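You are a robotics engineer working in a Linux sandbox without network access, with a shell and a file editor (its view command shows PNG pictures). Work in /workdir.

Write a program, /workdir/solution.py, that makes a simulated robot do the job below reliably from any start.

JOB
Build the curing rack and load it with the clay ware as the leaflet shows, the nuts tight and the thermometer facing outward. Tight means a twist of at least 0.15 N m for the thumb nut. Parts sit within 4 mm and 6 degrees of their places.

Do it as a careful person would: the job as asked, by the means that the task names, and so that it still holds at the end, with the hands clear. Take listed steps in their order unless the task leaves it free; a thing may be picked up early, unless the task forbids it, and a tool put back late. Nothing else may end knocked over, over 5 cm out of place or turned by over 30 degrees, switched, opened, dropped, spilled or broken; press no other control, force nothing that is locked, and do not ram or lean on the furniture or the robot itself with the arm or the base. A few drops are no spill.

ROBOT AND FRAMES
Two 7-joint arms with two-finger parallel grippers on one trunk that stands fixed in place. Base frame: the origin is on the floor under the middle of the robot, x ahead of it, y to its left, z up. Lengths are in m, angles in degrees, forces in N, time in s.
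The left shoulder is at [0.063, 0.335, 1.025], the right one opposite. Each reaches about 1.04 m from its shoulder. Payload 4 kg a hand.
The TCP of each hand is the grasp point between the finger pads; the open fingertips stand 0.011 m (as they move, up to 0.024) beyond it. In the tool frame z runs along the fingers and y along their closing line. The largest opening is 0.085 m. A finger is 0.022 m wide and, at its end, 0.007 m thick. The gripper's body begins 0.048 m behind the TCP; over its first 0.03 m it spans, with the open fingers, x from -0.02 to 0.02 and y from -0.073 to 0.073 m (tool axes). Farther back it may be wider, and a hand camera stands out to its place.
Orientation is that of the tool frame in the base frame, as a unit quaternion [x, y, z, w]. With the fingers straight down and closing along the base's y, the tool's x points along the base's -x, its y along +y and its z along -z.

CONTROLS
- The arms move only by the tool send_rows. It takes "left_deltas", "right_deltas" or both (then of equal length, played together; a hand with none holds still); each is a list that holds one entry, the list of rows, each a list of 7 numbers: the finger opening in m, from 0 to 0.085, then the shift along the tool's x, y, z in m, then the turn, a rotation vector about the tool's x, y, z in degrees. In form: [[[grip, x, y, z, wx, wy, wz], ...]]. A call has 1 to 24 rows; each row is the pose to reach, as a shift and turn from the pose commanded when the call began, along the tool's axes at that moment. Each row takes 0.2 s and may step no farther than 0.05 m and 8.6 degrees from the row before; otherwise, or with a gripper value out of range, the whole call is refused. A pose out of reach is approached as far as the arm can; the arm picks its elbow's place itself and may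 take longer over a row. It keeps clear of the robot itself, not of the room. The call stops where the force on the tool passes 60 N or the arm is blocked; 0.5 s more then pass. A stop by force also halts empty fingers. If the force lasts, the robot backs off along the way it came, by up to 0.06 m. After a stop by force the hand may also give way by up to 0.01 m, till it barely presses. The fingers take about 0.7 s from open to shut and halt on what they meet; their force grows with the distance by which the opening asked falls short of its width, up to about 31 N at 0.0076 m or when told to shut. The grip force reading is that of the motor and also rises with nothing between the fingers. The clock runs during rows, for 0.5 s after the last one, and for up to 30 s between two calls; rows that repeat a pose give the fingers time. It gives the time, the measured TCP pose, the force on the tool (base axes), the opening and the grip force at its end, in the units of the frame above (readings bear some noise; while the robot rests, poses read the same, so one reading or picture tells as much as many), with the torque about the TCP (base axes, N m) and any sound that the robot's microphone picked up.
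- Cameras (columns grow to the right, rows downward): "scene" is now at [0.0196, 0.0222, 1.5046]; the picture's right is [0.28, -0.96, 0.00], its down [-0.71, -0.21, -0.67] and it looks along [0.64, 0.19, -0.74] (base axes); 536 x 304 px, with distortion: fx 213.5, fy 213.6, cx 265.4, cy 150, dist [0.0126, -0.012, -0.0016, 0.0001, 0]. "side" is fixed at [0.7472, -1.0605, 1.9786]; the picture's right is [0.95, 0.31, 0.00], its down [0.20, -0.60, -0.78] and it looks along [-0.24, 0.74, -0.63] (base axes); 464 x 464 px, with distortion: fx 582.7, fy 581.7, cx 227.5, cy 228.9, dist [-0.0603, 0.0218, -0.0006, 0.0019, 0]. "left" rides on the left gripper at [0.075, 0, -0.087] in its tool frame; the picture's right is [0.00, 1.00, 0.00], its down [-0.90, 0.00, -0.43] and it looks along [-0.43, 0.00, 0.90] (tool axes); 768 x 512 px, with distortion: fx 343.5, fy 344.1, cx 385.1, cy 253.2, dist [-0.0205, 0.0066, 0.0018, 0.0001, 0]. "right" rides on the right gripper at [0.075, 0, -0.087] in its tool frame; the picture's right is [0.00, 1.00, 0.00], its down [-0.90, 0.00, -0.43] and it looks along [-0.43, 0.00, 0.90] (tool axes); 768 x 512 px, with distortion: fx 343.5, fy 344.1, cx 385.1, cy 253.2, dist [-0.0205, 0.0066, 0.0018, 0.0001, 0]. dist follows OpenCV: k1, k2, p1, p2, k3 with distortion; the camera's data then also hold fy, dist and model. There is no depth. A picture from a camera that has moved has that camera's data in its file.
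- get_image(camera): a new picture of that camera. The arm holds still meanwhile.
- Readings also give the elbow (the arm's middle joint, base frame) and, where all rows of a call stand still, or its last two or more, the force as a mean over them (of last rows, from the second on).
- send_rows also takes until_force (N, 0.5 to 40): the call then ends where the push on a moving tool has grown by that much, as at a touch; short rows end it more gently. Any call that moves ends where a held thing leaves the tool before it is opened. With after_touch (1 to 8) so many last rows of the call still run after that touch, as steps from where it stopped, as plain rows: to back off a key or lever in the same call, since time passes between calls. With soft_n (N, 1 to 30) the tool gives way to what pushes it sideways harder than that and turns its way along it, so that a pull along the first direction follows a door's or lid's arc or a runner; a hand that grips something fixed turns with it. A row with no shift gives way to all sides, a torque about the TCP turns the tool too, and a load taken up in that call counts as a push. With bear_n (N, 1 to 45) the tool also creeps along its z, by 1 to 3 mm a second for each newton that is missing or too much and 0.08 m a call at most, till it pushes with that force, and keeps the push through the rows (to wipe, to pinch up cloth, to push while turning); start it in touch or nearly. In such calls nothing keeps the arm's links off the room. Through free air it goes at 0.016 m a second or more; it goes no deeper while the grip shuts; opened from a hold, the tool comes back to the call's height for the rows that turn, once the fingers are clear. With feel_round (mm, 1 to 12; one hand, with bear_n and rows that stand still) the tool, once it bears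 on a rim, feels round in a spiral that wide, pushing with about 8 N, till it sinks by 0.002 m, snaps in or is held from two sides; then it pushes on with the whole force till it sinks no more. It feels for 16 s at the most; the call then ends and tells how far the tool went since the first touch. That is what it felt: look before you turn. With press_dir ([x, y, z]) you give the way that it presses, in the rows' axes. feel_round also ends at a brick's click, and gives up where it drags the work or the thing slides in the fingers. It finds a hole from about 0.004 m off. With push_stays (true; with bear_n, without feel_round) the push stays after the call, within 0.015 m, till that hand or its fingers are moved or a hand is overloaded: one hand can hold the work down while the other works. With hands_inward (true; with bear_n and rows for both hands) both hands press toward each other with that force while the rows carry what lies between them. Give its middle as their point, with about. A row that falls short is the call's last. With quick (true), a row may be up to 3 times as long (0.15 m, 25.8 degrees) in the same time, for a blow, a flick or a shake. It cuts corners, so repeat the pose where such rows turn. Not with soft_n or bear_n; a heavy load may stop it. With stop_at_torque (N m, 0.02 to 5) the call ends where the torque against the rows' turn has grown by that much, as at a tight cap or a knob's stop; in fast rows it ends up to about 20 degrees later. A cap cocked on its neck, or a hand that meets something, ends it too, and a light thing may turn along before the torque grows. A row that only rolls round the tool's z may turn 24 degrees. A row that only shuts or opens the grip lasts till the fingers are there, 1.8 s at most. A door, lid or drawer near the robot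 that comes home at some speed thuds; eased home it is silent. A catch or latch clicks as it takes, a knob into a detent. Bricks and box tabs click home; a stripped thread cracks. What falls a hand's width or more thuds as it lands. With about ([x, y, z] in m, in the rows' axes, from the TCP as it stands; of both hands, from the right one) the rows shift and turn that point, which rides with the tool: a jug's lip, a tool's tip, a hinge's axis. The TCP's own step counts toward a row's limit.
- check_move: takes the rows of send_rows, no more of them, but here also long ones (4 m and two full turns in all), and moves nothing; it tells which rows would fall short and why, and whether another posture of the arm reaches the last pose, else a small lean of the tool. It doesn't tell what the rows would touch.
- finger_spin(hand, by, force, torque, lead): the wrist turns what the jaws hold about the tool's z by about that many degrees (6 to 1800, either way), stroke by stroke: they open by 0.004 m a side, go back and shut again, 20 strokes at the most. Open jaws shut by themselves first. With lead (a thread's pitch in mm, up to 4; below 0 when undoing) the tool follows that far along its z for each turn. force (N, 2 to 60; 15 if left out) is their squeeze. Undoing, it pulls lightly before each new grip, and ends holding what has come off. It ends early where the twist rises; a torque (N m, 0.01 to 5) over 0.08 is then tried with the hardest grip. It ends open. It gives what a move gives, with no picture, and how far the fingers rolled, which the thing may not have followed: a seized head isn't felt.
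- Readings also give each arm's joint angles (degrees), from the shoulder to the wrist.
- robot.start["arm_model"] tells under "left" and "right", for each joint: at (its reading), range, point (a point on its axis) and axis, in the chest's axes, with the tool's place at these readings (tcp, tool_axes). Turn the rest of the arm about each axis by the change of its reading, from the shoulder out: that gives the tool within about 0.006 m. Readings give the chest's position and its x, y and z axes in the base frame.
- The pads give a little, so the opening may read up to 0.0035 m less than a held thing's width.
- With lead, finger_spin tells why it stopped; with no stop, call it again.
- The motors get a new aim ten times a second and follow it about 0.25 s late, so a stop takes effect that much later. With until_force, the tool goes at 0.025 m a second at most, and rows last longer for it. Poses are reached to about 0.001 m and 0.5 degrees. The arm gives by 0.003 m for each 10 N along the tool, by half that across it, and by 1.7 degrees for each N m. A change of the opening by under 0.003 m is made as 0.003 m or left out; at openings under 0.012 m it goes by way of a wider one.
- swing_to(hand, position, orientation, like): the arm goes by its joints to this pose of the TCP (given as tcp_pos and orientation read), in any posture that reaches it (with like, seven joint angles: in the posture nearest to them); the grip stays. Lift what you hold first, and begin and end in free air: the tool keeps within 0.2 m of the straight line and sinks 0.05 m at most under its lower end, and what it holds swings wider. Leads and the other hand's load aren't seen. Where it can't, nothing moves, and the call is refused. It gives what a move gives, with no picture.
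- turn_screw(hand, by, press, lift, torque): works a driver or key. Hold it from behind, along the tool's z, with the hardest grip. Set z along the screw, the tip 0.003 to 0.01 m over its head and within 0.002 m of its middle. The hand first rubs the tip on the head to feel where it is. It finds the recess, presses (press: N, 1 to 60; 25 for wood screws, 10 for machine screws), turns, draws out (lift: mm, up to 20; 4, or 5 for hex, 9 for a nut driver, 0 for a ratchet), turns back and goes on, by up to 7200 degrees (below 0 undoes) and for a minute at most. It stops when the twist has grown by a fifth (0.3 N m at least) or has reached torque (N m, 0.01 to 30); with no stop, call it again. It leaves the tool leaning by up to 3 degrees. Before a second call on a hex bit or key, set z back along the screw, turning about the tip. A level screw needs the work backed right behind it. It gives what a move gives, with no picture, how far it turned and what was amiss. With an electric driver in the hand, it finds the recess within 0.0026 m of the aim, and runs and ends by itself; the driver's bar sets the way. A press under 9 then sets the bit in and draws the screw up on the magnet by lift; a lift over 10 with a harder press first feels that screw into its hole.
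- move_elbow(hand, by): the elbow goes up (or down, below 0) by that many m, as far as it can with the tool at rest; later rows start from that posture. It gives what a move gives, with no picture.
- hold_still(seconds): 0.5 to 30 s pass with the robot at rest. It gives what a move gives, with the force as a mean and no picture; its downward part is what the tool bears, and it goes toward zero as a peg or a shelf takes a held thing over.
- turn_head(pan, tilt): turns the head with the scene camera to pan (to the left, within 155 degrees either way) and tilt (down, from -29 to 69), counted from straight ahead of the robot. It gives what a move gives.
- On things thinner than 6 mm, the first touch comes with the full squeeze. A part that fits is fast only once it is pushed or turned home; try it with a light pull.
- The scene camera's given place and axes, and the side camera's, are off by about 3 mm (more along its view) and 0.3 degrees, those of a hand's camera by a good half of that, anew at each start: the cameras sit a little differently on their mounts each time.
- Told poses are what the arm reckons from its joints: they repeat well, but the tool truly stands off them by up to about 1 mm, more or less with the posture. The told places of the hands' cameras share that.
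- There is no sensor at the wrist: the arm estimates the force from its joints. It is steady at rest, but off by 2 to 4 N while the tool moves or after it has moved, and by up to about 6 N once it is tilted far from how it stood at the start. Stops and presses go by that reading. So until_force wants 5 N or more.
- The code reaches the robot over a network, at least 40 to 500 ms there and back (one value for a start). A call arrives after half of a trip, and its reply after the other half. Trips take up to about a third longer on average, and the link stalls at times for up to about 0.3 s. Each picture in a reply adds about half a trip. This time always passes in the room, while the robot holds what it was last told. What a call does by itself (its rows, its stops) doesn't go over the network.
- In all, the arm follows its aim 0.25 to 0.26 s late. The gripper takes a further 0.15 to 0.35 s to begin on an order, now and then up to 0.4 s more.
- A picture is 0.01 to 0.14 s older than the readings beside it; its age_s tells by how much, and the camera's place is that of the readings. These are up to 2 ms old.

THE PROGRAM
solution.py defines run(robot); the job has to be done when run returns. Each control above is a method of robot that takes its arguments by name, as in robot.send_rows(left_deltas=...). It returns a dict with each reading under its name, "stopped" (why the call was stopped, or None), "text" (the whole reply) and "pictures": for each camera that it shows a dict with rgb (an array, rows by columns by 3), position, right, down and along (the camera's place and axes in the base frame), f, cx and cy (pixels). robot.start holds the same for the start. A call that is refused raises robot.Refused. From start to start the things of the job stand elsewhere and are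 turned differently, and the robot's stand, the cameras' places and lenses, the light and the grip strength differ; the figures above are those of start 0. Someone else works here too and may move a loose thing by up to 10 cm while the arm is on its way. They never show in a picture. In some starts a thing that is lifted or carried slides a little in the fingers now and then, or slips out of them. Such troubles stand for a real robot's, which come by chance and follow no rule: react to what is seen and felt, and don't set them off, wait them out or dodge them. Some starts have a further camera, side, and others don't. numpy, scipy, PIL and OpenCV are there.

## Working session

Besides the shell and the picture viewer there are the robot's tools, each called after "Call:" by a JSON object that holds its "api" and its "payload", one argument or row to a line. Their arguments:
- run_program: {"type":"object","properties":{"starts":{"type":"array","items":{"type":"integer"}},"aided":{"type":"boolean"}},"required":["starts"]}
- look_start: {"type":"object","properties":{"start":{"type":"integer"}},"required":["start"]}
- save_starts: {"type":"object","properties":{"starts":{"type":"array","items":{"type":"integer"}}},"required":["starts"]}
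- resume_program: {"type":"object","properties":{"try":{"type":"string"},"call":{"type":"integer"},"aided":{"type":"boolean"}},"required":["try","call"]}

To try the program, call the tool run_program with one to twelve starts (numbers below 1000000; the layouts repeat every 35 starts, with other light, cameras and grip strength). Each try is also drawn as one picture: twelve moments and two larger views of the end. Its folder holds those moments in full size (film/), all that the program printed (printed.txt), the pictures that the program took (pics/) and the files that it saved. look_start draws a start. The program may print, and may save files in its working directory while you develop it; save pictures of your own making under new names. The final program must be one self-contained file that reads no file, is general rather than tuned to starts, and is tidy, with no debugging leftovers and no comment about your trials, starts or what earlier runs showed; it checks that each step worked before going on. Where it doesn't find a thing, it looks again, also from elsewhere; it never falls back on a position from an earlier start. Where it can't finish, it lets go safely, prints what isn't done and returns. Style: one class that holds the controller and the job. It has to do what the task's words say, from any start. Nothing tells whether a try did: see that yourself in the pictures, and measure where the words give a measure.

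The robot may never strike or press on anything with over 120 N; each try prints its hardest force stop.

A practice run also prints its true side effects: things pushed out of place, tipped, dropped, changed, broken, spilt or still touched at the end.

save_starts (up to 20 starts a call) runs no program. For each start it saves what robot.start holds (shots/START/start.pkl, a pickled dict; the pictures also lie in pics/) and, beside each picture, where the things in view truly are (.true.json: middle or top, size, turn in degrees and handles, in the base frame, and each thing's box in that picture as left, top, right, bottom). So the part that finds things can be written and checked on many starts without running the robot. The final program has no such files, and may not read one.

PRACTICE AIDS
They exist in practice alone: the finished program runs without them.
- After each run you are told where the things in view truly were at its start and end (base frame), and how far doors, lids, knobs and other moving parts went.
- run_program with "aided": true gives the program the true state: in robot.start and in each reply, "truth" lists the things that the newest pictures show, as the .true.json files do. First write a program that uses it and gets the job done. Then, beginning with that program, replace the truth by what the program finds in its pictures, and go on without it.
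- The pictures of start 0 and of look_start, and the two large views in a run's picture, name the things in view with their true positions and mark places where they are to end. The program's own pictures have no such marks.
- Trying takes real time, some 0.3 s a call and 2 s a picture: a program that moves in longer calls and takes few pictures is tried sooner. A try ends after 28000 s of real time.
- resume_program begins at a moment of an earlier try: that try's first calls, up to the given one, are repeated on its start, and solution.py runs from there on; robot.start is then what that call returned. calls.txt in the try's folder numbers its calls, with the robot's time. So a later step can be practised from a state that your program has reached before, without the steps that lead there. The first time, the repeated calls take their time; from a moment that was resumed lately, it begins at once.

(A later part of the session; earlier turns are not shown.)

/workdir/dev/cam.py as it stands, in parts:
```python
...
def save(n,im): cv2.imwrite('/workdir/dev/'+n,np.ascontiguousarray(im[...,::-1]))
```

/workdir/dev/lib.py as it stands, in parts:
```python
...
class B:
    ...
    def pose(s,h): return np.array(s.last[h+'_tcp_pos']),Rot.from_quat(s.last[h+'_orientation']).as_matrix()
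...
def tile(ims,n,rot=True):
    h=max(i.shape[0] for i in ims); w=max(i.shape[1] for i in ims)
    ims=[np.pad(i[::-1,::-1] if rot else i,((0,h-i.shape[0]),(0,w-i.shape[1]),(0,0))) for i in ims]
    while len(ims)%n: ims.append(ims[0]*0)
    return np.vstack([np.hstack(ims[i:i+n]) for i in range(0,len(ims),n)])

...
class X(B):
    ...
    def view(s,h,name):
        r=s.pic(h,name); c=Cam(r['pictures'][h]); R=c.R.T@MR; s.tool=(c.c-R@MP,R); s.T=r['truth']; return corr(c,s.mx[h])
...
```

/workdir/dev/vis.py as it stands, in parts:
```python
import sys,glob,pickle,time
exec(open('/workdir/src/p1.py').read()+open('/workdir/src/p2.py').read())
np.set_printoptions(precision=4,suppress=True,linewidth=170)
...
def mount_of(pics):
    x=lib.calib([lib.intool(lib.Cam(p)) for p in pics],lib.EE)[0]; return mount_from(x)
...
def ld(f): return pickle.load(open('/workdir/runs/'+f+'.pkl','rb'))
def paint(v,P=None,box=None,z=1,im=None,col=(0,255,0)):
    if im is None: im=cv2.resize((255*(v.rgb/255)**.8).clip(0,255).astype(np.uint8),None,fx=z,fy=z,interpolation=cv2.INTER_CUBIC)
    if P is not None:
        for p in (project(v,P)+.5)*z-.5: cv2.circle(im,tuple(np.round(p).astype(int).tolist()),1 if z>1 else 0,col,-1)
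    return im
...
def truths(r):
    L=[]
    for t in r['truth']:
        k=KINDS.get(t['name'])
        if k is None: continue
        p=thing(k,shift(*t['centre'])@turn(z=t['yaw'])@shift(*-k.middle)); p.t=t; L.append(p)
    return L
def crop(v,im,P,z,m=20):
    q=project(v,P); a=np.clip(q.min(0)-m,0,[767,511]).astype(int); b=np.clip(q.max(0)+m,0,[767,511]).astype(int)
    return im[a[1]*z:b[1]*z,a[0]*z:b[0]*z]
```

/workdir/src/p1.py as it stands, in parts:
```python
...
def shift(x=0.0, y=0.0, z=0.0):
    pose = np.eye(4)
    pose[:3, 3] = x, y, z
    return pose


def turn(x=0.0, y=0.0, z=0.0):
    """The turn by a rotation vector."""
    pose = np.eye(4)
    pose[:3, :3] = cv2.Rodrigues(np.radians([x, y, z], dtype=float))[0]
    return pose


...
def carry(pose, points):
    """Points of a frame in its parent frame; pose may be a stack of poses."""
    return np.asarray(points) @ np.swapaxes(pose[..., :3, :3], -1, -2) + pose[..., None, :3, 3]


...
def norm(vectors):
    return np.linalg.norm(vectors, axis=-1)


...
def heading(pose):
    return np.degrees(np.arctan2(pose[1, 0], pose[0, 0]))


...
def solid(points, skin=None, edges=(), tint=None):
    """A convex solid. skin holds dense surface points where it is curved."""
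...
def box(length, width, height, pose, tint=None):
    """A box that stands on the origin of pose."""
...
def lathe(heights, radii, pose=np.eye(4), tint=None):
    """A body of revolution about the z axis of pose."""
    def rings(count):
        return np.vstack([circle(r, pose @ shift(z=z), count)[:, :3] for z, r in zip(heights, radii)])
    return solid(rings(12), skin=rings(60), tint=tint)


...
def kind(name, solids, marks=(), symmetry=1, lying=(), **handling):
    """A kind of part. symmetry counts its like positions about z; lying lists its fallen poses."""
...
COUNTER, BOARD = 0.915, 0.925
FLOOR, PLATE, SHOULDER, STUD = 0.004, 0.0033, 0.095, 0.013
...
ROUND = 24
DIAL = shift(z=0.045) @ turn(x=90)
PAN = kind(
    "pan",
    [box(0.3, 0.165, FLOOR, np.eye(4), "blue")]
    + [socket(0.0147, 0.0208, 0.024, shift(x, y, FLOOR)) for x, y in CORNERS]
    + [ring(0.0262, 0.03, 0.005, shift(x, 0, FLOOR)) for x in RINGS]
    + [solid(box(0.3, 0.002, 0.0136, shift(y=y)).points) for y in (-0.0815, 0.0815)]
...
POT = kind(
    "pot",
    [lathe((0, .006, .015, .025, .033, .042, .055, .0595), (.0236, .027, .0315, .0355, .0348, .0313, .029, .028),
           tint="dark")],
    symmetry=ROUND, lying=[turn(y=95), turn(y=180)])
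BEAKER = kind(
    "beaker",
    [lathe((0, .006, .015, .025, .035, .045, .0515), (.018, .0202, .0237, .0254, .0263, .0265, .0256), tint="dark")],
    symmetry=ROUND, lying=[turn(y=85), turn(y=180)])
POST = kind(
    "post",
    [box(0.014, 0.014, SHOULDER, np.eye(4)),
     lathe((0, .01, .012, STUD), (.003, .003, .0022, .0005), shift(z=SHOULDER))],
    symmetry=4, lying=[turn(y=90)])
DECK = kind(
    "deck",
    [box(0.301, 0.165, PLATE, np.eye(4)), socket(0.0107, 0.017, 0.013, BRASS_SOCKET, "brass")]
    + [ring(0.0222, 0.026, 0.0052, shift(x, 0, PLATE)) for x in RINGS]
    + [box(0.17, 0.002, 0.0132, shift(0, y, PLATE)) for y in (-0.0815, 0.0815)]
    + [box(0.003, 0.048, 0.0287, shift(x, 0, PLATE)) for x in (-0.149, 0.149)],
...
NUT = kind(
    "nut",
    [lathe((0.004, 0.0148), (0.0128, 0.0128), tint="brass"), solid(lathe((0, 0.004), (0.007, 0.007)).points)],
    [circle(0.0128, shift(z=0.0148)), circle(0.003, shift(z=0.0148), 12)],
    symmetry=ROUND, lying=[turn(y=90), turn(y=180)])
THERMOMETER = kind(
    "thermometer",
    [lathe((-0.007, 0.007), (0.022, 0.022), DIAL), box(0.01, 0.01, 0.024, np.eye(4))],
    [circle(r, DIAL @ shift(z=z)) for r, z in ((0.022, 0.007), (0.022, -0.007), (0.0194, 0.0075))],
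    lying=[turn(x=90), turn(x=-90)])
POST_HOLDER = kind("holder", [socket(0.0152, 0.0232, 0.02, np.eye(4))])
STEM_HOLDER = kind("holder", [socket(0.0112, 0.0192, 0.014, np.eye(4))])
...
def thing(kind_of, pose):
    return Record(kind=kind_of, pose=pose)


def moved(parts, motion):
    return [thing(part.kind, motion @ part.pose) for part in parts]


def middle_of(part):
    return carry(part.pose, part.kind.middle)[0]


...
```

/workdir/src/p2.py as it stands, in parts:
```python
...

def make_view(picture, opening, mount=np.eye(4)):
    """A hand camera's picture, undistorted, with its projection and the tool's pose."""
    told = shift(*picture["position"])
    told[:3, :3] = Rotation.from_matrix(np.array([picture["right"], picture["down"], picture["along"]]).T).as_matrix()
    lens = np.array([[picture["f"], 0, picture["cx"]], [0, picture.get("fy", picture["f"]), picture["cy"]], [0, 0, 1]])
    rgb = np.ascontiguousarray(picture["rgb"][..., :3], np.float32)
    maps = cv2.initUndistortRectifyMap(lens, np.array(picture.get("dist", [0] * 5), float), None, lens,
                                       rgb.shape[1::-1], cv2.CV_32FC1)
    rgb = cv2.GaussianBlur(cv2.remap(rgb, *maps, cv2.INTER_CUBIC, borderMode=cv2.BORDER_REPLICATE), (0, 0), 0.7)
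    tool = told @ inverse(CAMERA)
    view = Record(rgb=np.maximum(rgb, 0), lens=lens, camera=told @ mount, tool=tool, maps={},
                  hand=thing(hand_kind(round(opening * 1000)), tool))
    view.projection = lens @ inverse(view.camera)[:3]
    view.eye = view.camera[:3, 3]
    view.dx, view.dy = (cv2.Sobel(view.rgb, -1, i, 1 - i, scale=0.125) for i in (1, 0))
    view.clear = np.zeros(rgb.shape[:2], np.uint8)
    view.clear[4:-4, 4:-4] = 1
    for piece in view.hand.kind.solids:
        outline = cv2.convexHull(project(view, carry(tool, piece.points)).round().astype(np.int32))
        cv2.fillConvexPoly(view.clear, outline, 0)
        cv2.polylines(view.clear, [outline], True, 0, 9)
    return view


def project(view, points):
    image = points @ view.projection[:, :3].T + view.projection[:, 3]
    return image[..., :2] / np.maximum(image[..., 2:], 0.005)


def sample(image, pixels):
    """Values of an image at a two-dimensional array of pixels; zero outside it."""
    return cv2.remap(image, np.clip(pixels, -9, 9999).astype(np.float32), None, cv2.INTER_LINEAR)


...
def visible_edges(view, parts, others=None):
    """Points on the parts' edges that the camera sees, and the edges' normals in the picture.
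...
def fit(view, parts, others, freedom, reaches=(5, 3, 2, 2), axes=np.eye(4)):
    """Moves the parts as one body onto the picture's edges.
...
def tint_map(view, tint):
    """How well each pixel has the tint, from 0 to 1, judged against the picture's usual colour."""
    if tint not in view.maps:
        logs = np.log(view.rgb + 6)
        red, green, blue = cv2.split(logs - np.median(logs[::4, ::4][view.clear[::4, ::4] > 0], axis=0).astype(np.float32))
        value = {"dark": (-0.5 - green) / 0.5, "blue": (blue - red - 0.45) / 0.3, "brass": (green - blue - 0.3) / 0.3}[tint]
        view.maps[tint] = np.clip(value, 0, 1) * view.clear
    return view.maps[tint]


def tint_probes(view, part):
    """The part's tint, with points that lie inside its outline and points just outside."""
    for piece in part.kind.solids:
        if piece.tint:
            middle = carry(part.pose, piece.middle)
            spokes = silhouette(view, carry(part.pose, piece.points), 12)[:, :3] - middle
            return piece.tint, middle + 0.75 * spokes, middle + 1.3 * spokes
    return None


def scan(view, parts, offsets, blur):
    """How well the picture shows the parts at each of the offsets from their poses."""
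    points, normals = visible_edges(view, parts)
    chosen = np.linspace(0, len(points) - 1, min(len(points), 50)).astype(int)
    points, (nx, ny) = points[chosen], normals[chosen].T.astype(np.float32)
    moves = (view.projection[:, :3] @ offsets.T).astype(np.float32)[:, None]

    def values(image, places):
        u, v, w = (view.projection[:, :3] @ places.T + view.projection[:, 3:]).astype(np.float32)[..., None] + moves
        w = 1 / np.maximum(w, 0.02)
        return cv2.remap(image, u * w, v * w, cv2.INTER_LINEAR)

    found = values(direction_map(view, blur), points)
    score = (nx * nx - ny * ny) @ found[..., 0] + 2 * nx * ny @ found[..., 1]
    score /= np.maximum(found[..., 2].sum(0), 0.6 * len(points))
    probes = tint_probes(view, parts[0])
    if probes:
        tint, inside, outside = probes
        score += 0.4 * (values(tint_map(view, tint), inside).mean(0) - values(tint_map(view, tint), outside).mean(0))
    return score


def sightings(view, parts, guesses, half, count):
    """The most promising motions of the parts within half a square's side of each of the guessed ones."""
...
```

View /workdir/dev/a.png

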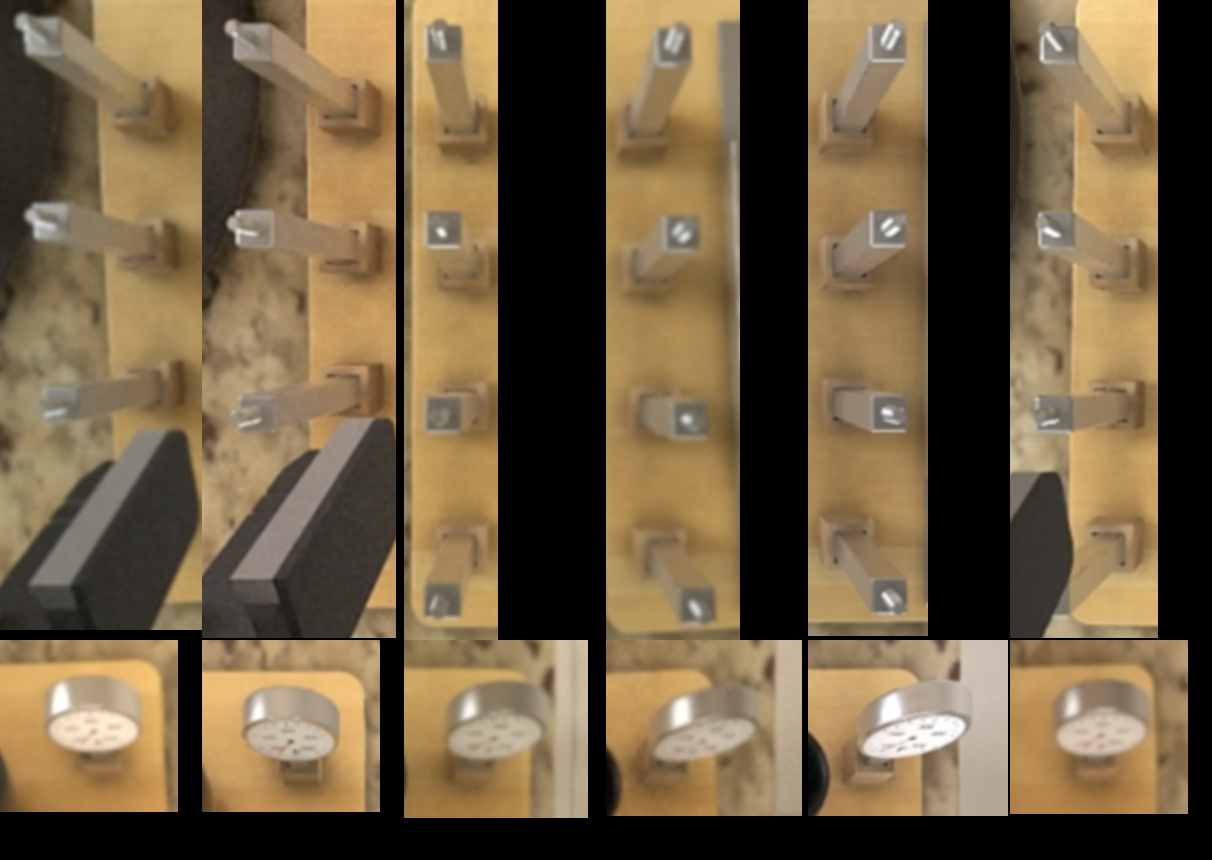

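```bash
cd /workdir; python3 - <<'E'
s=open('src/p1.py').read()
s=s.replace('''     lathe((0, .01, .012, STUD), (.003, .003, .0022, .0005), shift(z=SHOULDER))],''','''     lathe((0, .01, .012, STUD), (.003, .003, .0022, .0005), shift(z=SHOULDER)),
     solid(box(0.013, 0.013, 0.002, shift(z=SHOULDER - 0.002)).points, tint="steel")],''')
s=s.replace('''[lathe((-0.007, 0.007), (0.022, 0.022), DIAL), box''','''[lathe((-0.007, 0.007), (0.022, 0.022), DIAL, "steel"), box''')
open('src/p1.py','w').write(s)
s=open('src/p2.py').read()
a=s.index('        value = {"dark"'); b=s.index('        view.maps[tint] =')
s=s[:a]+'''        value = {"dark": (-0.5 - green) / 0.5,
                 "blue": (blue - red - 0.45) / 0.3,
                 "brass": (green - blue - 0.3) / 0.3,
                 "steel": np.minimum((blue - red - 0.1) / 0.25, (green + 0.7) / 0.3)}[tint]
'''+s[b:]
s=s.replace("middle + 0.75 * spokes, middle + 1.3 * spokes","middle + 0.7 * spokes, middle + spokes * (1.15 + 0.004 / norm(spokes)[:, None])")
s=s.replace("score += 0.4 * (values","score += 0.6 * (values")
s=s.replace('''def make_view(picture, opening, mount=np.eye(4)):
    """A hand camera's picture, undistorted, with its projection and the tool's pose."""''','''def make_view(picture, opening=0.085, mount=np.eye(4)):
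    """A hand camera's picture, undistorted, with its projection and the tool's pose."""''')
open('src/p2.py','w').write(s)
E
cd dev; cat > t6.py <<'E'
from vis import *
def load_start(st):
    V=[];TT={}
    for h in ('right','left'):
        ds=[ld(f'018_start{st}/{h}{i}') for i in range(4)]
        M=mount_of([d['pic'] for d in ds[:2]])
        for d in ds[:3]: V.append(make_view(d['pic'],.085,M))
        for d in ds:
            for p in truths(d['r']): TT[tuple(p.t['centre'])]=p
    return V,list(TT.values())
def guesses(view,k):
    big=k.radius>.1; half=.45 if big else .05
    yaws=[0] if k.symmetry==ROUND else np.arange(0,360/k.symmetry,4 if big else 22.5)
    g=[0] if big else np.arange(-5,6)*.1
    z=COUNTER if k is PAN else BOARD
    return [shift(view.eye[0]+x,view.eye[1]+y,z)@turn(z=a) for x in g for y in g if .2<view.eye[0]+x<.9 and -.11<=x<.4 for a in yaws],half
def judge(v,G,known):
    k=G[0].kind; big=k.radius>.1
    m,q,n=fit(v,G,known,[.004,.004,.0005,.2,.2,.01 if k.symmetry==ROUND else 3 if big else 10],(6,4,3,2,2) if big else (3,2,2))
    share=n/max(len(visible_edges(v,moved(G,m))[0]),1)
    return m,q,(scan(v,moved(G,m),np.zeros((1,3)),1.5)[0] if share>.1 else 0),share
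if __name__=='__main__':
  for st in map(int,sys.argv[1:]):
    V,T=load_start(st); print('==',st); known=[]
    for k,N in ((PAN,1),(DECK,1),(POT,3),(BEAKER,3),(THERMOMETER,1),(NUT,4),(POST,4)):
        t0=time.time(); G=[thing(k,np.eye(4))]+[thing(h,np.eye(4)) for h in {'post':[POST_HOLDER],'thermometer':[STEM_HOLDER]}.get(k.name,[])]
        C=[]
        for i,v in enumerate(V):
            g,half=guesses(v,k)
            for sc,m in sightings(v,G,g,half,3 if k.radius>.1 else 8):
                m2,q,s,sh=judge(v,moved(G,m),known)
                if sh>.5: C.append((q+s,m2@m))
        C.sort(key=lambda c:-c[0]); D=[]
        for c in C[:4*N+6]:
            J=[judge(v,moved(G,c[1]),known) for v in V if sample(v.clear,project(v,carry(c[1],k.middle))[None])[0,0]]
            J=[j for j in J if j[3]>.5]
            if J: D.append((sum(j[1]+j[2] for j in J)/(len(J)+.3),c[1],len(J)))
        D.sort(key=lambda c:-c[0]); out=[]; acc=[]
        for sc,m,n in D:
            p=thing(k,m)
            if any(norm(middle_of(a)-middle_of(p))<k.radius*.7 for a in acc): continue
            acc.append(p); tt=[t for t in T if t.kind is k]; t=min(tt,key=lambda t:norm(middle_of(t)-middle_of(p))); e=norm(middle_of(t)-middle_of(p))
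            a=(heading(t.pose)-heading(p.pose)+180/k.symmetry)%(360/k.symmetry)-180/k.symmetry
            out.append(f'{sc:.2f}x{n}({e*1000:.0f},{a:.0f})' if k.symmetry<9 else f'{sc:.2f}x{n}({e*1000:.0f})')
            if len(acc)<=N: known+=moved(G,m)
            if len(acc)==N: out.append('|')
        print(f' {k.name:7.7s} {time.time()-t0:.1f}s',' '.join(out[:N+2]))
E
(python3 t6.py 37 40 43 49 50 52 > o1.txt & python3 t6.py 54 57 59 62 66 68 > o2.txt; wait); cat o1.txt o2.txt | sort -s -k1,1 | cut -c1-130
```

```text
 beaker  1.2s 2.06x3(2) 1.84x2(3) 1.68x1(3) | 0.75x1(81)
 beaker  1.3s 2.04x4(1) 1.70x1(1) 1.43x2(10) | 0.86x1(217)
 beaker  1.6s 2.02x3(2) 2.01x2(2) 1.55x1(1) | 0.76x2(394)
 beaker  1.7s 2.05x3(1) 1.83x2(2) 1.66x1(2) | 0.76x2(464)
 beaker  1.5s 2.14x3(2) 1.99x2(2) 1.74x1(2) | 0.78x2(467)
 beaker  1.2s 2.03x3(2) 1.61x1(4) 1.35x3(11) | 0.74x2(390)
 beaker  1.2s 2.08x3(2) 1.87x2(1) 1.66x1(1) | 0.86x1(1144)
 beaker  1.2s 1.93x2(3) 1.82x2(2) 1.15x1(3) | 0.77x1(316)
 beaker  1.2s 2.05x3(2) 1.62x1(2) 1.27x4(11) | 0.83x2(222)
 beaker  1.2s 2.07x3(1) 1.98x3(1) 1.59x1(1) | 0.88x2(309)
 beaker  1.7s 2.11x3(2) 1.71x1(2) 1.66x1(2) | 0.87x2(462)
 beaker  1.2s 2.11x3(1) 1.56x1(2) 1.46x4(10) | 0.79x2(241)
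 deck    3.1s 1.52x3(2,-0) | 0.65x3(779,55)
 deck    3.6s 1.61x3(1,-0) | 0.60x3(777,-137)
 deck    3.9s 1.76x3(2,-2) | 0.84x3(140,-172)
 deck    3.7s 1.19x3(5,-2) | 0.59x2(710,-47)
 deck    3.4s 1.80x3(2,-0) | 0.76x4(141,-168)
 deck    3.1s 1.70x3(1,0) | 0.73x2(142,-163)
 deck    2.8s 1.80x3(1,-0) | 0.75x2(788,-134)
 deck    3.2s 1.25x3(9,6) | 0.79x4(142,176)
 deck    3.3s 1.75x3(3,-0) | 0.68x3(773,-123)
 deck    3.6s 1.59x2(0,0) | 0.64x3(648,83)
 deck    4.9s 1.32x3(8,-6) | 0.66x4(138,-164)
 deck    2.7s 1.23x3(5,-5) | 0.66x4(144,171)
 nut     1.3s 1.86x3(1) 1.82x3(1) 1.75x3(1) 1.57x2(60) | 0.56x1(955)
 nut     1.2s 1.87x3(2) 1.87x3(2) 1.85x3(2) 1.08x2(50) | 0.60x2(759)
 nut     1.3s 1.93x3(3) 1.89x3(2) 1.88x3(2) 1.56x1(59) | 0.65x1(1248)
 nut     2.2s 1.81x2(2) 1.73x2(59) 1.63x1(2) 1.07x2(6) | 0.58x3(783)
 nut     1.4s 1.83x2(1) 1.80x2(1) 1.62x1(1) 1.61x1(59) | 1.15x3(717)
 nut     1.3s 1.88x3(1) 1.88x3(1) 1.82x3(1) 1.49x1(59) | 1.05x2(729)
 nut     1.4s 1.82x3(3) 1.79x3(2) 1.24x2(6) 1.12x3(717) | 1.03x1(53)
 nut     1.2s 1.74x2(3) 1.73x2(3) 1.66x2(3) 1.55x1(61) | 0.54x3(786)
 nut     1.4s 1.84x3(3) 1.82x3(2) 1.78x3(3) 1.47x1(59) | 0.98x3(698)
 nut     1.3s 1.70x3(2) 1.68x3(2) 1.54x2(56) 1.51x3(2) | 0.70x2(882)
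 nut     1.7s 1.62x2(2) 1.62x3(2) 1.60x3(2) 1.39x1(60) | 0.55x3(752)
 nut     1.9s 1.91x3(2) 1.87x3(1) 1.84x3(2) 1.74x2(59) | 0.69x2(778)
 pan     2.5s 1.60x4(5,0) |
 pan     2.4s 1.60x4(5,-2) |
 pan     2.3s 1.70x4(3,-1) |
 pan     3.0s 1.63x4(6,0) | 0.55x4(166,-4)
 pan     2.4s 1.71x4(2,-1) | 0.64x3(292,-79)
 pan     2.2s 1.69x3(2,-1) |
 pan     2.1s 1.69x4(1,-0) | 0.61x4(170,-4)
 pan     2.3s 1.66x2(2,0) |
 pan     2.4s 1.65x3(3,-0) | 0.55x3(172,8)
 pan     2.9s 1.64x4(2,1) |
 pan     2.5s 1.69x4(2,-1) | 0.40x4(136,-87)
 pan     1.8s 1.60x3(2,0) | 0.51x4(142,63)
 post    2.5s 1.03x2(3,-1) 0.67x3(260,8) 0.66x1(317,-0) 0.61x1(109,-2) | 0.59x3(421,11)
 post    2.4s 1.17x2(1,3) 1.13x1(1,-0) 1.00x1(2,4) 0.83x2(2,14) | 0.71x1(360,8)
 post    2.9s 0.60x1(198,-1) 0.58x4(535,26) 0.56x2(248,20) 0.56x2(5,-29) | 0.52x1(281,43)
 post    4.6s 1.27x2(2,1) 1.21x3(1,6) 1.13x3(2,-2) 1.00x2(4,1) | 0.64x3(531,17)
 post    2.1s 1.33x3(2,1) 1.28x3(1,-0) 1.21x3(0,0) 1.14x2(0,-1) | 0.52x2(440,15)
 post    2.6s 1.10x2(1,0) 0.67x1(559,1) 0.61x2(336,4) 0.61x3(383,-4) | 0.58x1(373,-18)
 post    2.6s 1.29x3(0,-4) 1.02x2(2,-1) 1.00x1(1,3) 0.58x1(875,19) | 0.57x4(560,-23)
 post    2.2s 1.39x3(1,-2) 1.39x2(1,3) 1.29x3(1,2) 1.04x1(0,2) | 0.81x2(401,-0)
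 post    2.5s 0.73x2(560,1) 0.71x2(6,-27) 0.71x2(6,-23) 0.69x3(348,-1) | 0.62x1(6,-23)
 post    2.4s 1.06x2(2,1) 1.00x2(1,-0) 0.98x1(0,0) 0.75x2(1,2) | 0.74x2(615,3)
 post    3.5s 1.04x2(0,-0) 0.95x3(4,-19) 0.79x1(35,2) 0.65x3(18,-1) | 0.61x2(577,20)
 post    2.9s 0.58x2(3,-28) 0.54x4(551,-44) 0.52x2(628,31) 0.47x2(234,29) | 0.47x2(550,4)
 pot     1.3s 2.11x4(3) 1.60x1(4) 1.43x4(5) | 0.89x2(115)
 pot     1.3s 2.14x4(1) 2.03x3(1) 1.83x2(1) | 1.00x4(106)
 pot     1.3s 2.02x3(1) 1.62x1(1) 1.26x4(10) | 0.86x3(124)
 pot     1.2s 2.11x3(2) 1.82x1(2) 1.62x3(5) | 0.88x2(96)
 pot     1.4s 2.05x3(4) 1.78x1(2) 1.65x3(4) | 0.95x1(88)
 pot     1.3s 2.10x4(2) 2.08x3(1) 1.82x2(2) | 0.81x3(99)
 pot     1.3s 2.07x3(1) 1.87x2(1) 1.10x1(17) | 0.96x3(141)
 pot     1.1s 2.10x3(3) 1.98x2(2) 1.20x3(12) | 0.87x2(117)
 pot     1.4s 2.17x3(2) 2.04x3(2) 1.68x1(2) | 0.89x3(96)
 pot     1.4s 1.95x4(1) 1.93x3(1) 1.65x1(1) | 0.85x1(94)
 pot     2.8s 2.11x3(2) 1.80x1(2) 1.73x1(3) | 0.89x3(149)
 pot     1.2s 2.19x3(1) 2.10x3(1) 1.84x1(2) | 0.92x3(109)
 thermom 6.1s 1.28x1(3,2) | 1.09x1(656,1)
 thermom 5.8s 1.27x1(2,1) | 0.72x2(817,180)
 thermom 5.7s 1.05x1(2,-1) | 0.78x2(1208,22)
 thermom 8.3s 1.00x1(2,-1) | 0.70x3(531,3)
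 thermom 6.6s 1.19x1(3,-2) | 0.80x2(839,-178)
 thermom 6.0s 1.23x1(2,-0) | 0.70x3(655,-1)
 thermom 6.2s 1.06x1(2,-4) | 0.68x4(514,-22)
 thermom 6.1s 1.10x1(3,-2) | 0.85x1(1309,-160)
 thermom 5.9s 1.12x2(484,-1) | 1.09x1(2,-4)
 thermom 5.3s 1.00x1(1,-0) | 0.84x1(1153,-21)
 thermom 7.3s 0.99x1(2,-1) | 0.81x3(903,93)
 thermom 6.1s 0.72x3(815,3) | 0.71x2(1150,-161)
== 37
== 40
== 43
== 49
== 50
== 52
== 54
== 57
== 59
== 62
== 66
== 68
```

```bash
cd /workdir/dev; cat > t7.py <<'E'
from t6 import *
ims=[]
for st in (37,43,52,59,66,68):
    V,T=load_start(st); print('==',st)
    for k in (POST,):
      for t in [t for t in T if t.kind is k]:
        out=[]
        for i,v in enumerate(V):
            G=[t]+[thing(h,t.pose) for h in {'post':[POST_HOLDER],'thermometer':[STEM_HOLDER]}.get(k.name,[])]
            if not sample(v.clear,project(v,middle_of(t)[None])[None])[0,0]: continue
            m,q,s,sh=judge(v,G,[o for o in T if o is not t])
            tint,a,b=tint_probes(v,thing(k,m@t.pose)); f=lambda P:sample(tint_map(v,tint),project(v,P)[None]).mean()
            out.append(f'v{i}: q{q:.2f} s{s:.2f} in{f(a):.2f} out{f(b):.2f} sh{sh:.1f}')
        print(' ',k.name,' | '.join(out))
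    v=V[4]; P=np.vstack([carry(t.pose,t.kind.points) for t in T if t.kind is POST]); 
    ims.append(np.hstack([crop(v,paint(v,z=1),P,1,25),crop(v,np.dstack([(tint_map(v,'steel')*255).astype(np.uint8)]*3),P,1,25)]))
save('a.png',tile(ims,6,False)[:860])
E
python3 t7.py
```

```text
== 37
  post v3: q0.73 s0.66 in0.62 out0.00 sh1.0
  post v3: q0.63 s0.63 in0.53 out0.00 sh1.0 | v4: q0.59 s0.35 in0.14 out0.00 sh1.0
  post v3: q0.75 s0.38 in0.00 out0.00 sh0.7 | v4: q0.70 s0.52 in0.32 out0.00 sh1.0
  post v4: q0.76 s0.54 in0.26 out0.00 sh1.0
== 43
  post v3: q0.61 s0.56 in0.36 out0.00 sh1.0 | v4: q0.66 s0.37 in0.05 out0.00 sh1.0
  post v3: q0.69 s0.67 in0.49 out0.00 sh1.0 | v4: q0.55 s0.31 in0.07 out0.00 sh1.0
  post v4: q0.63 s0.32 in0.08 out0.00 sh1.0
  post v4: q0.60 s0.44 in0.09 out0.00 sh1.0
== 52
  post v3: q0.72 s0.64 in0.47 out0.00 sh1.0 | v4: q0.80 s0.36 in0.00 out0.00 sh0.7
  post v3: q0.73 s0.60 in0.42 out0.00 sh1.0 | v4: q0.76 s0.44 in0.15 out0.00 sh1.0
  post v4: q0.76 s0.46 in0.22 out0.00 sh1.0
  post v4: q0.77 s0.52 in0.17 out0.00 sh1.0
== 59
  post v3: q0.71 s0.73 in0.57 out0.00 sh1.0 | v4: q0.74 s0.54 in0.29 out0.00 sh1.0
  post v3: q0.69 s0.65 in0.47 out0.00 sh1.0 | v4: q0.75 s0.55 in0.37 out0.00 sh1.0
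  post v4: q0.62 s0.45 in0.27 out0.00 sh1.0
  post v4: q0.65 s0.54 in0.25 out0.00 sh1.0
== 66
  post v3: q0.66 s0.68 in0.43 out0.00 sh1.0 | v4: q0.64 s0.56 in0.23 out0.00 sh1.0 | v5: q0.75 s0.54 in0.00 out0.00 sh0.6
  post v3: q0.76 s0.44 in0.00 out0.00 sh0.7 | v4: q0.72 s0.54 in0.17 out0.00 sh1.0 | v5: q0.80 s0.46 in0.00 out0.00 sh0.6
  post v4: q0.59 s0.55 in0.25 out0.00 sh1.0 | v5: q0.72 s0.50 in0.00 out0.00 sh0.6
  post v4: q0.70 s0.58 in0.20 out0.00 sh1.0
== 68
  post v3: q0.66 s0.67 in0.49 out0.00 sh1.0 | v4: q0.66 s0.53 in0.33 out0.00 sh1.0
  post v3: q0.66 s0.65 in0.46 out0.00 sh1.0 | v4: q0.65 s0.48 in0.35 out0.00 sh1.0
  post v3: q0.68 s0.28 in0.00 out0.00 sh0.7 | v4: q0.62 s0.51 in0.35 out0.00 sh1.0
  post v4: q0.51 s0.48 in0.28 out0.00 sh1.0
```

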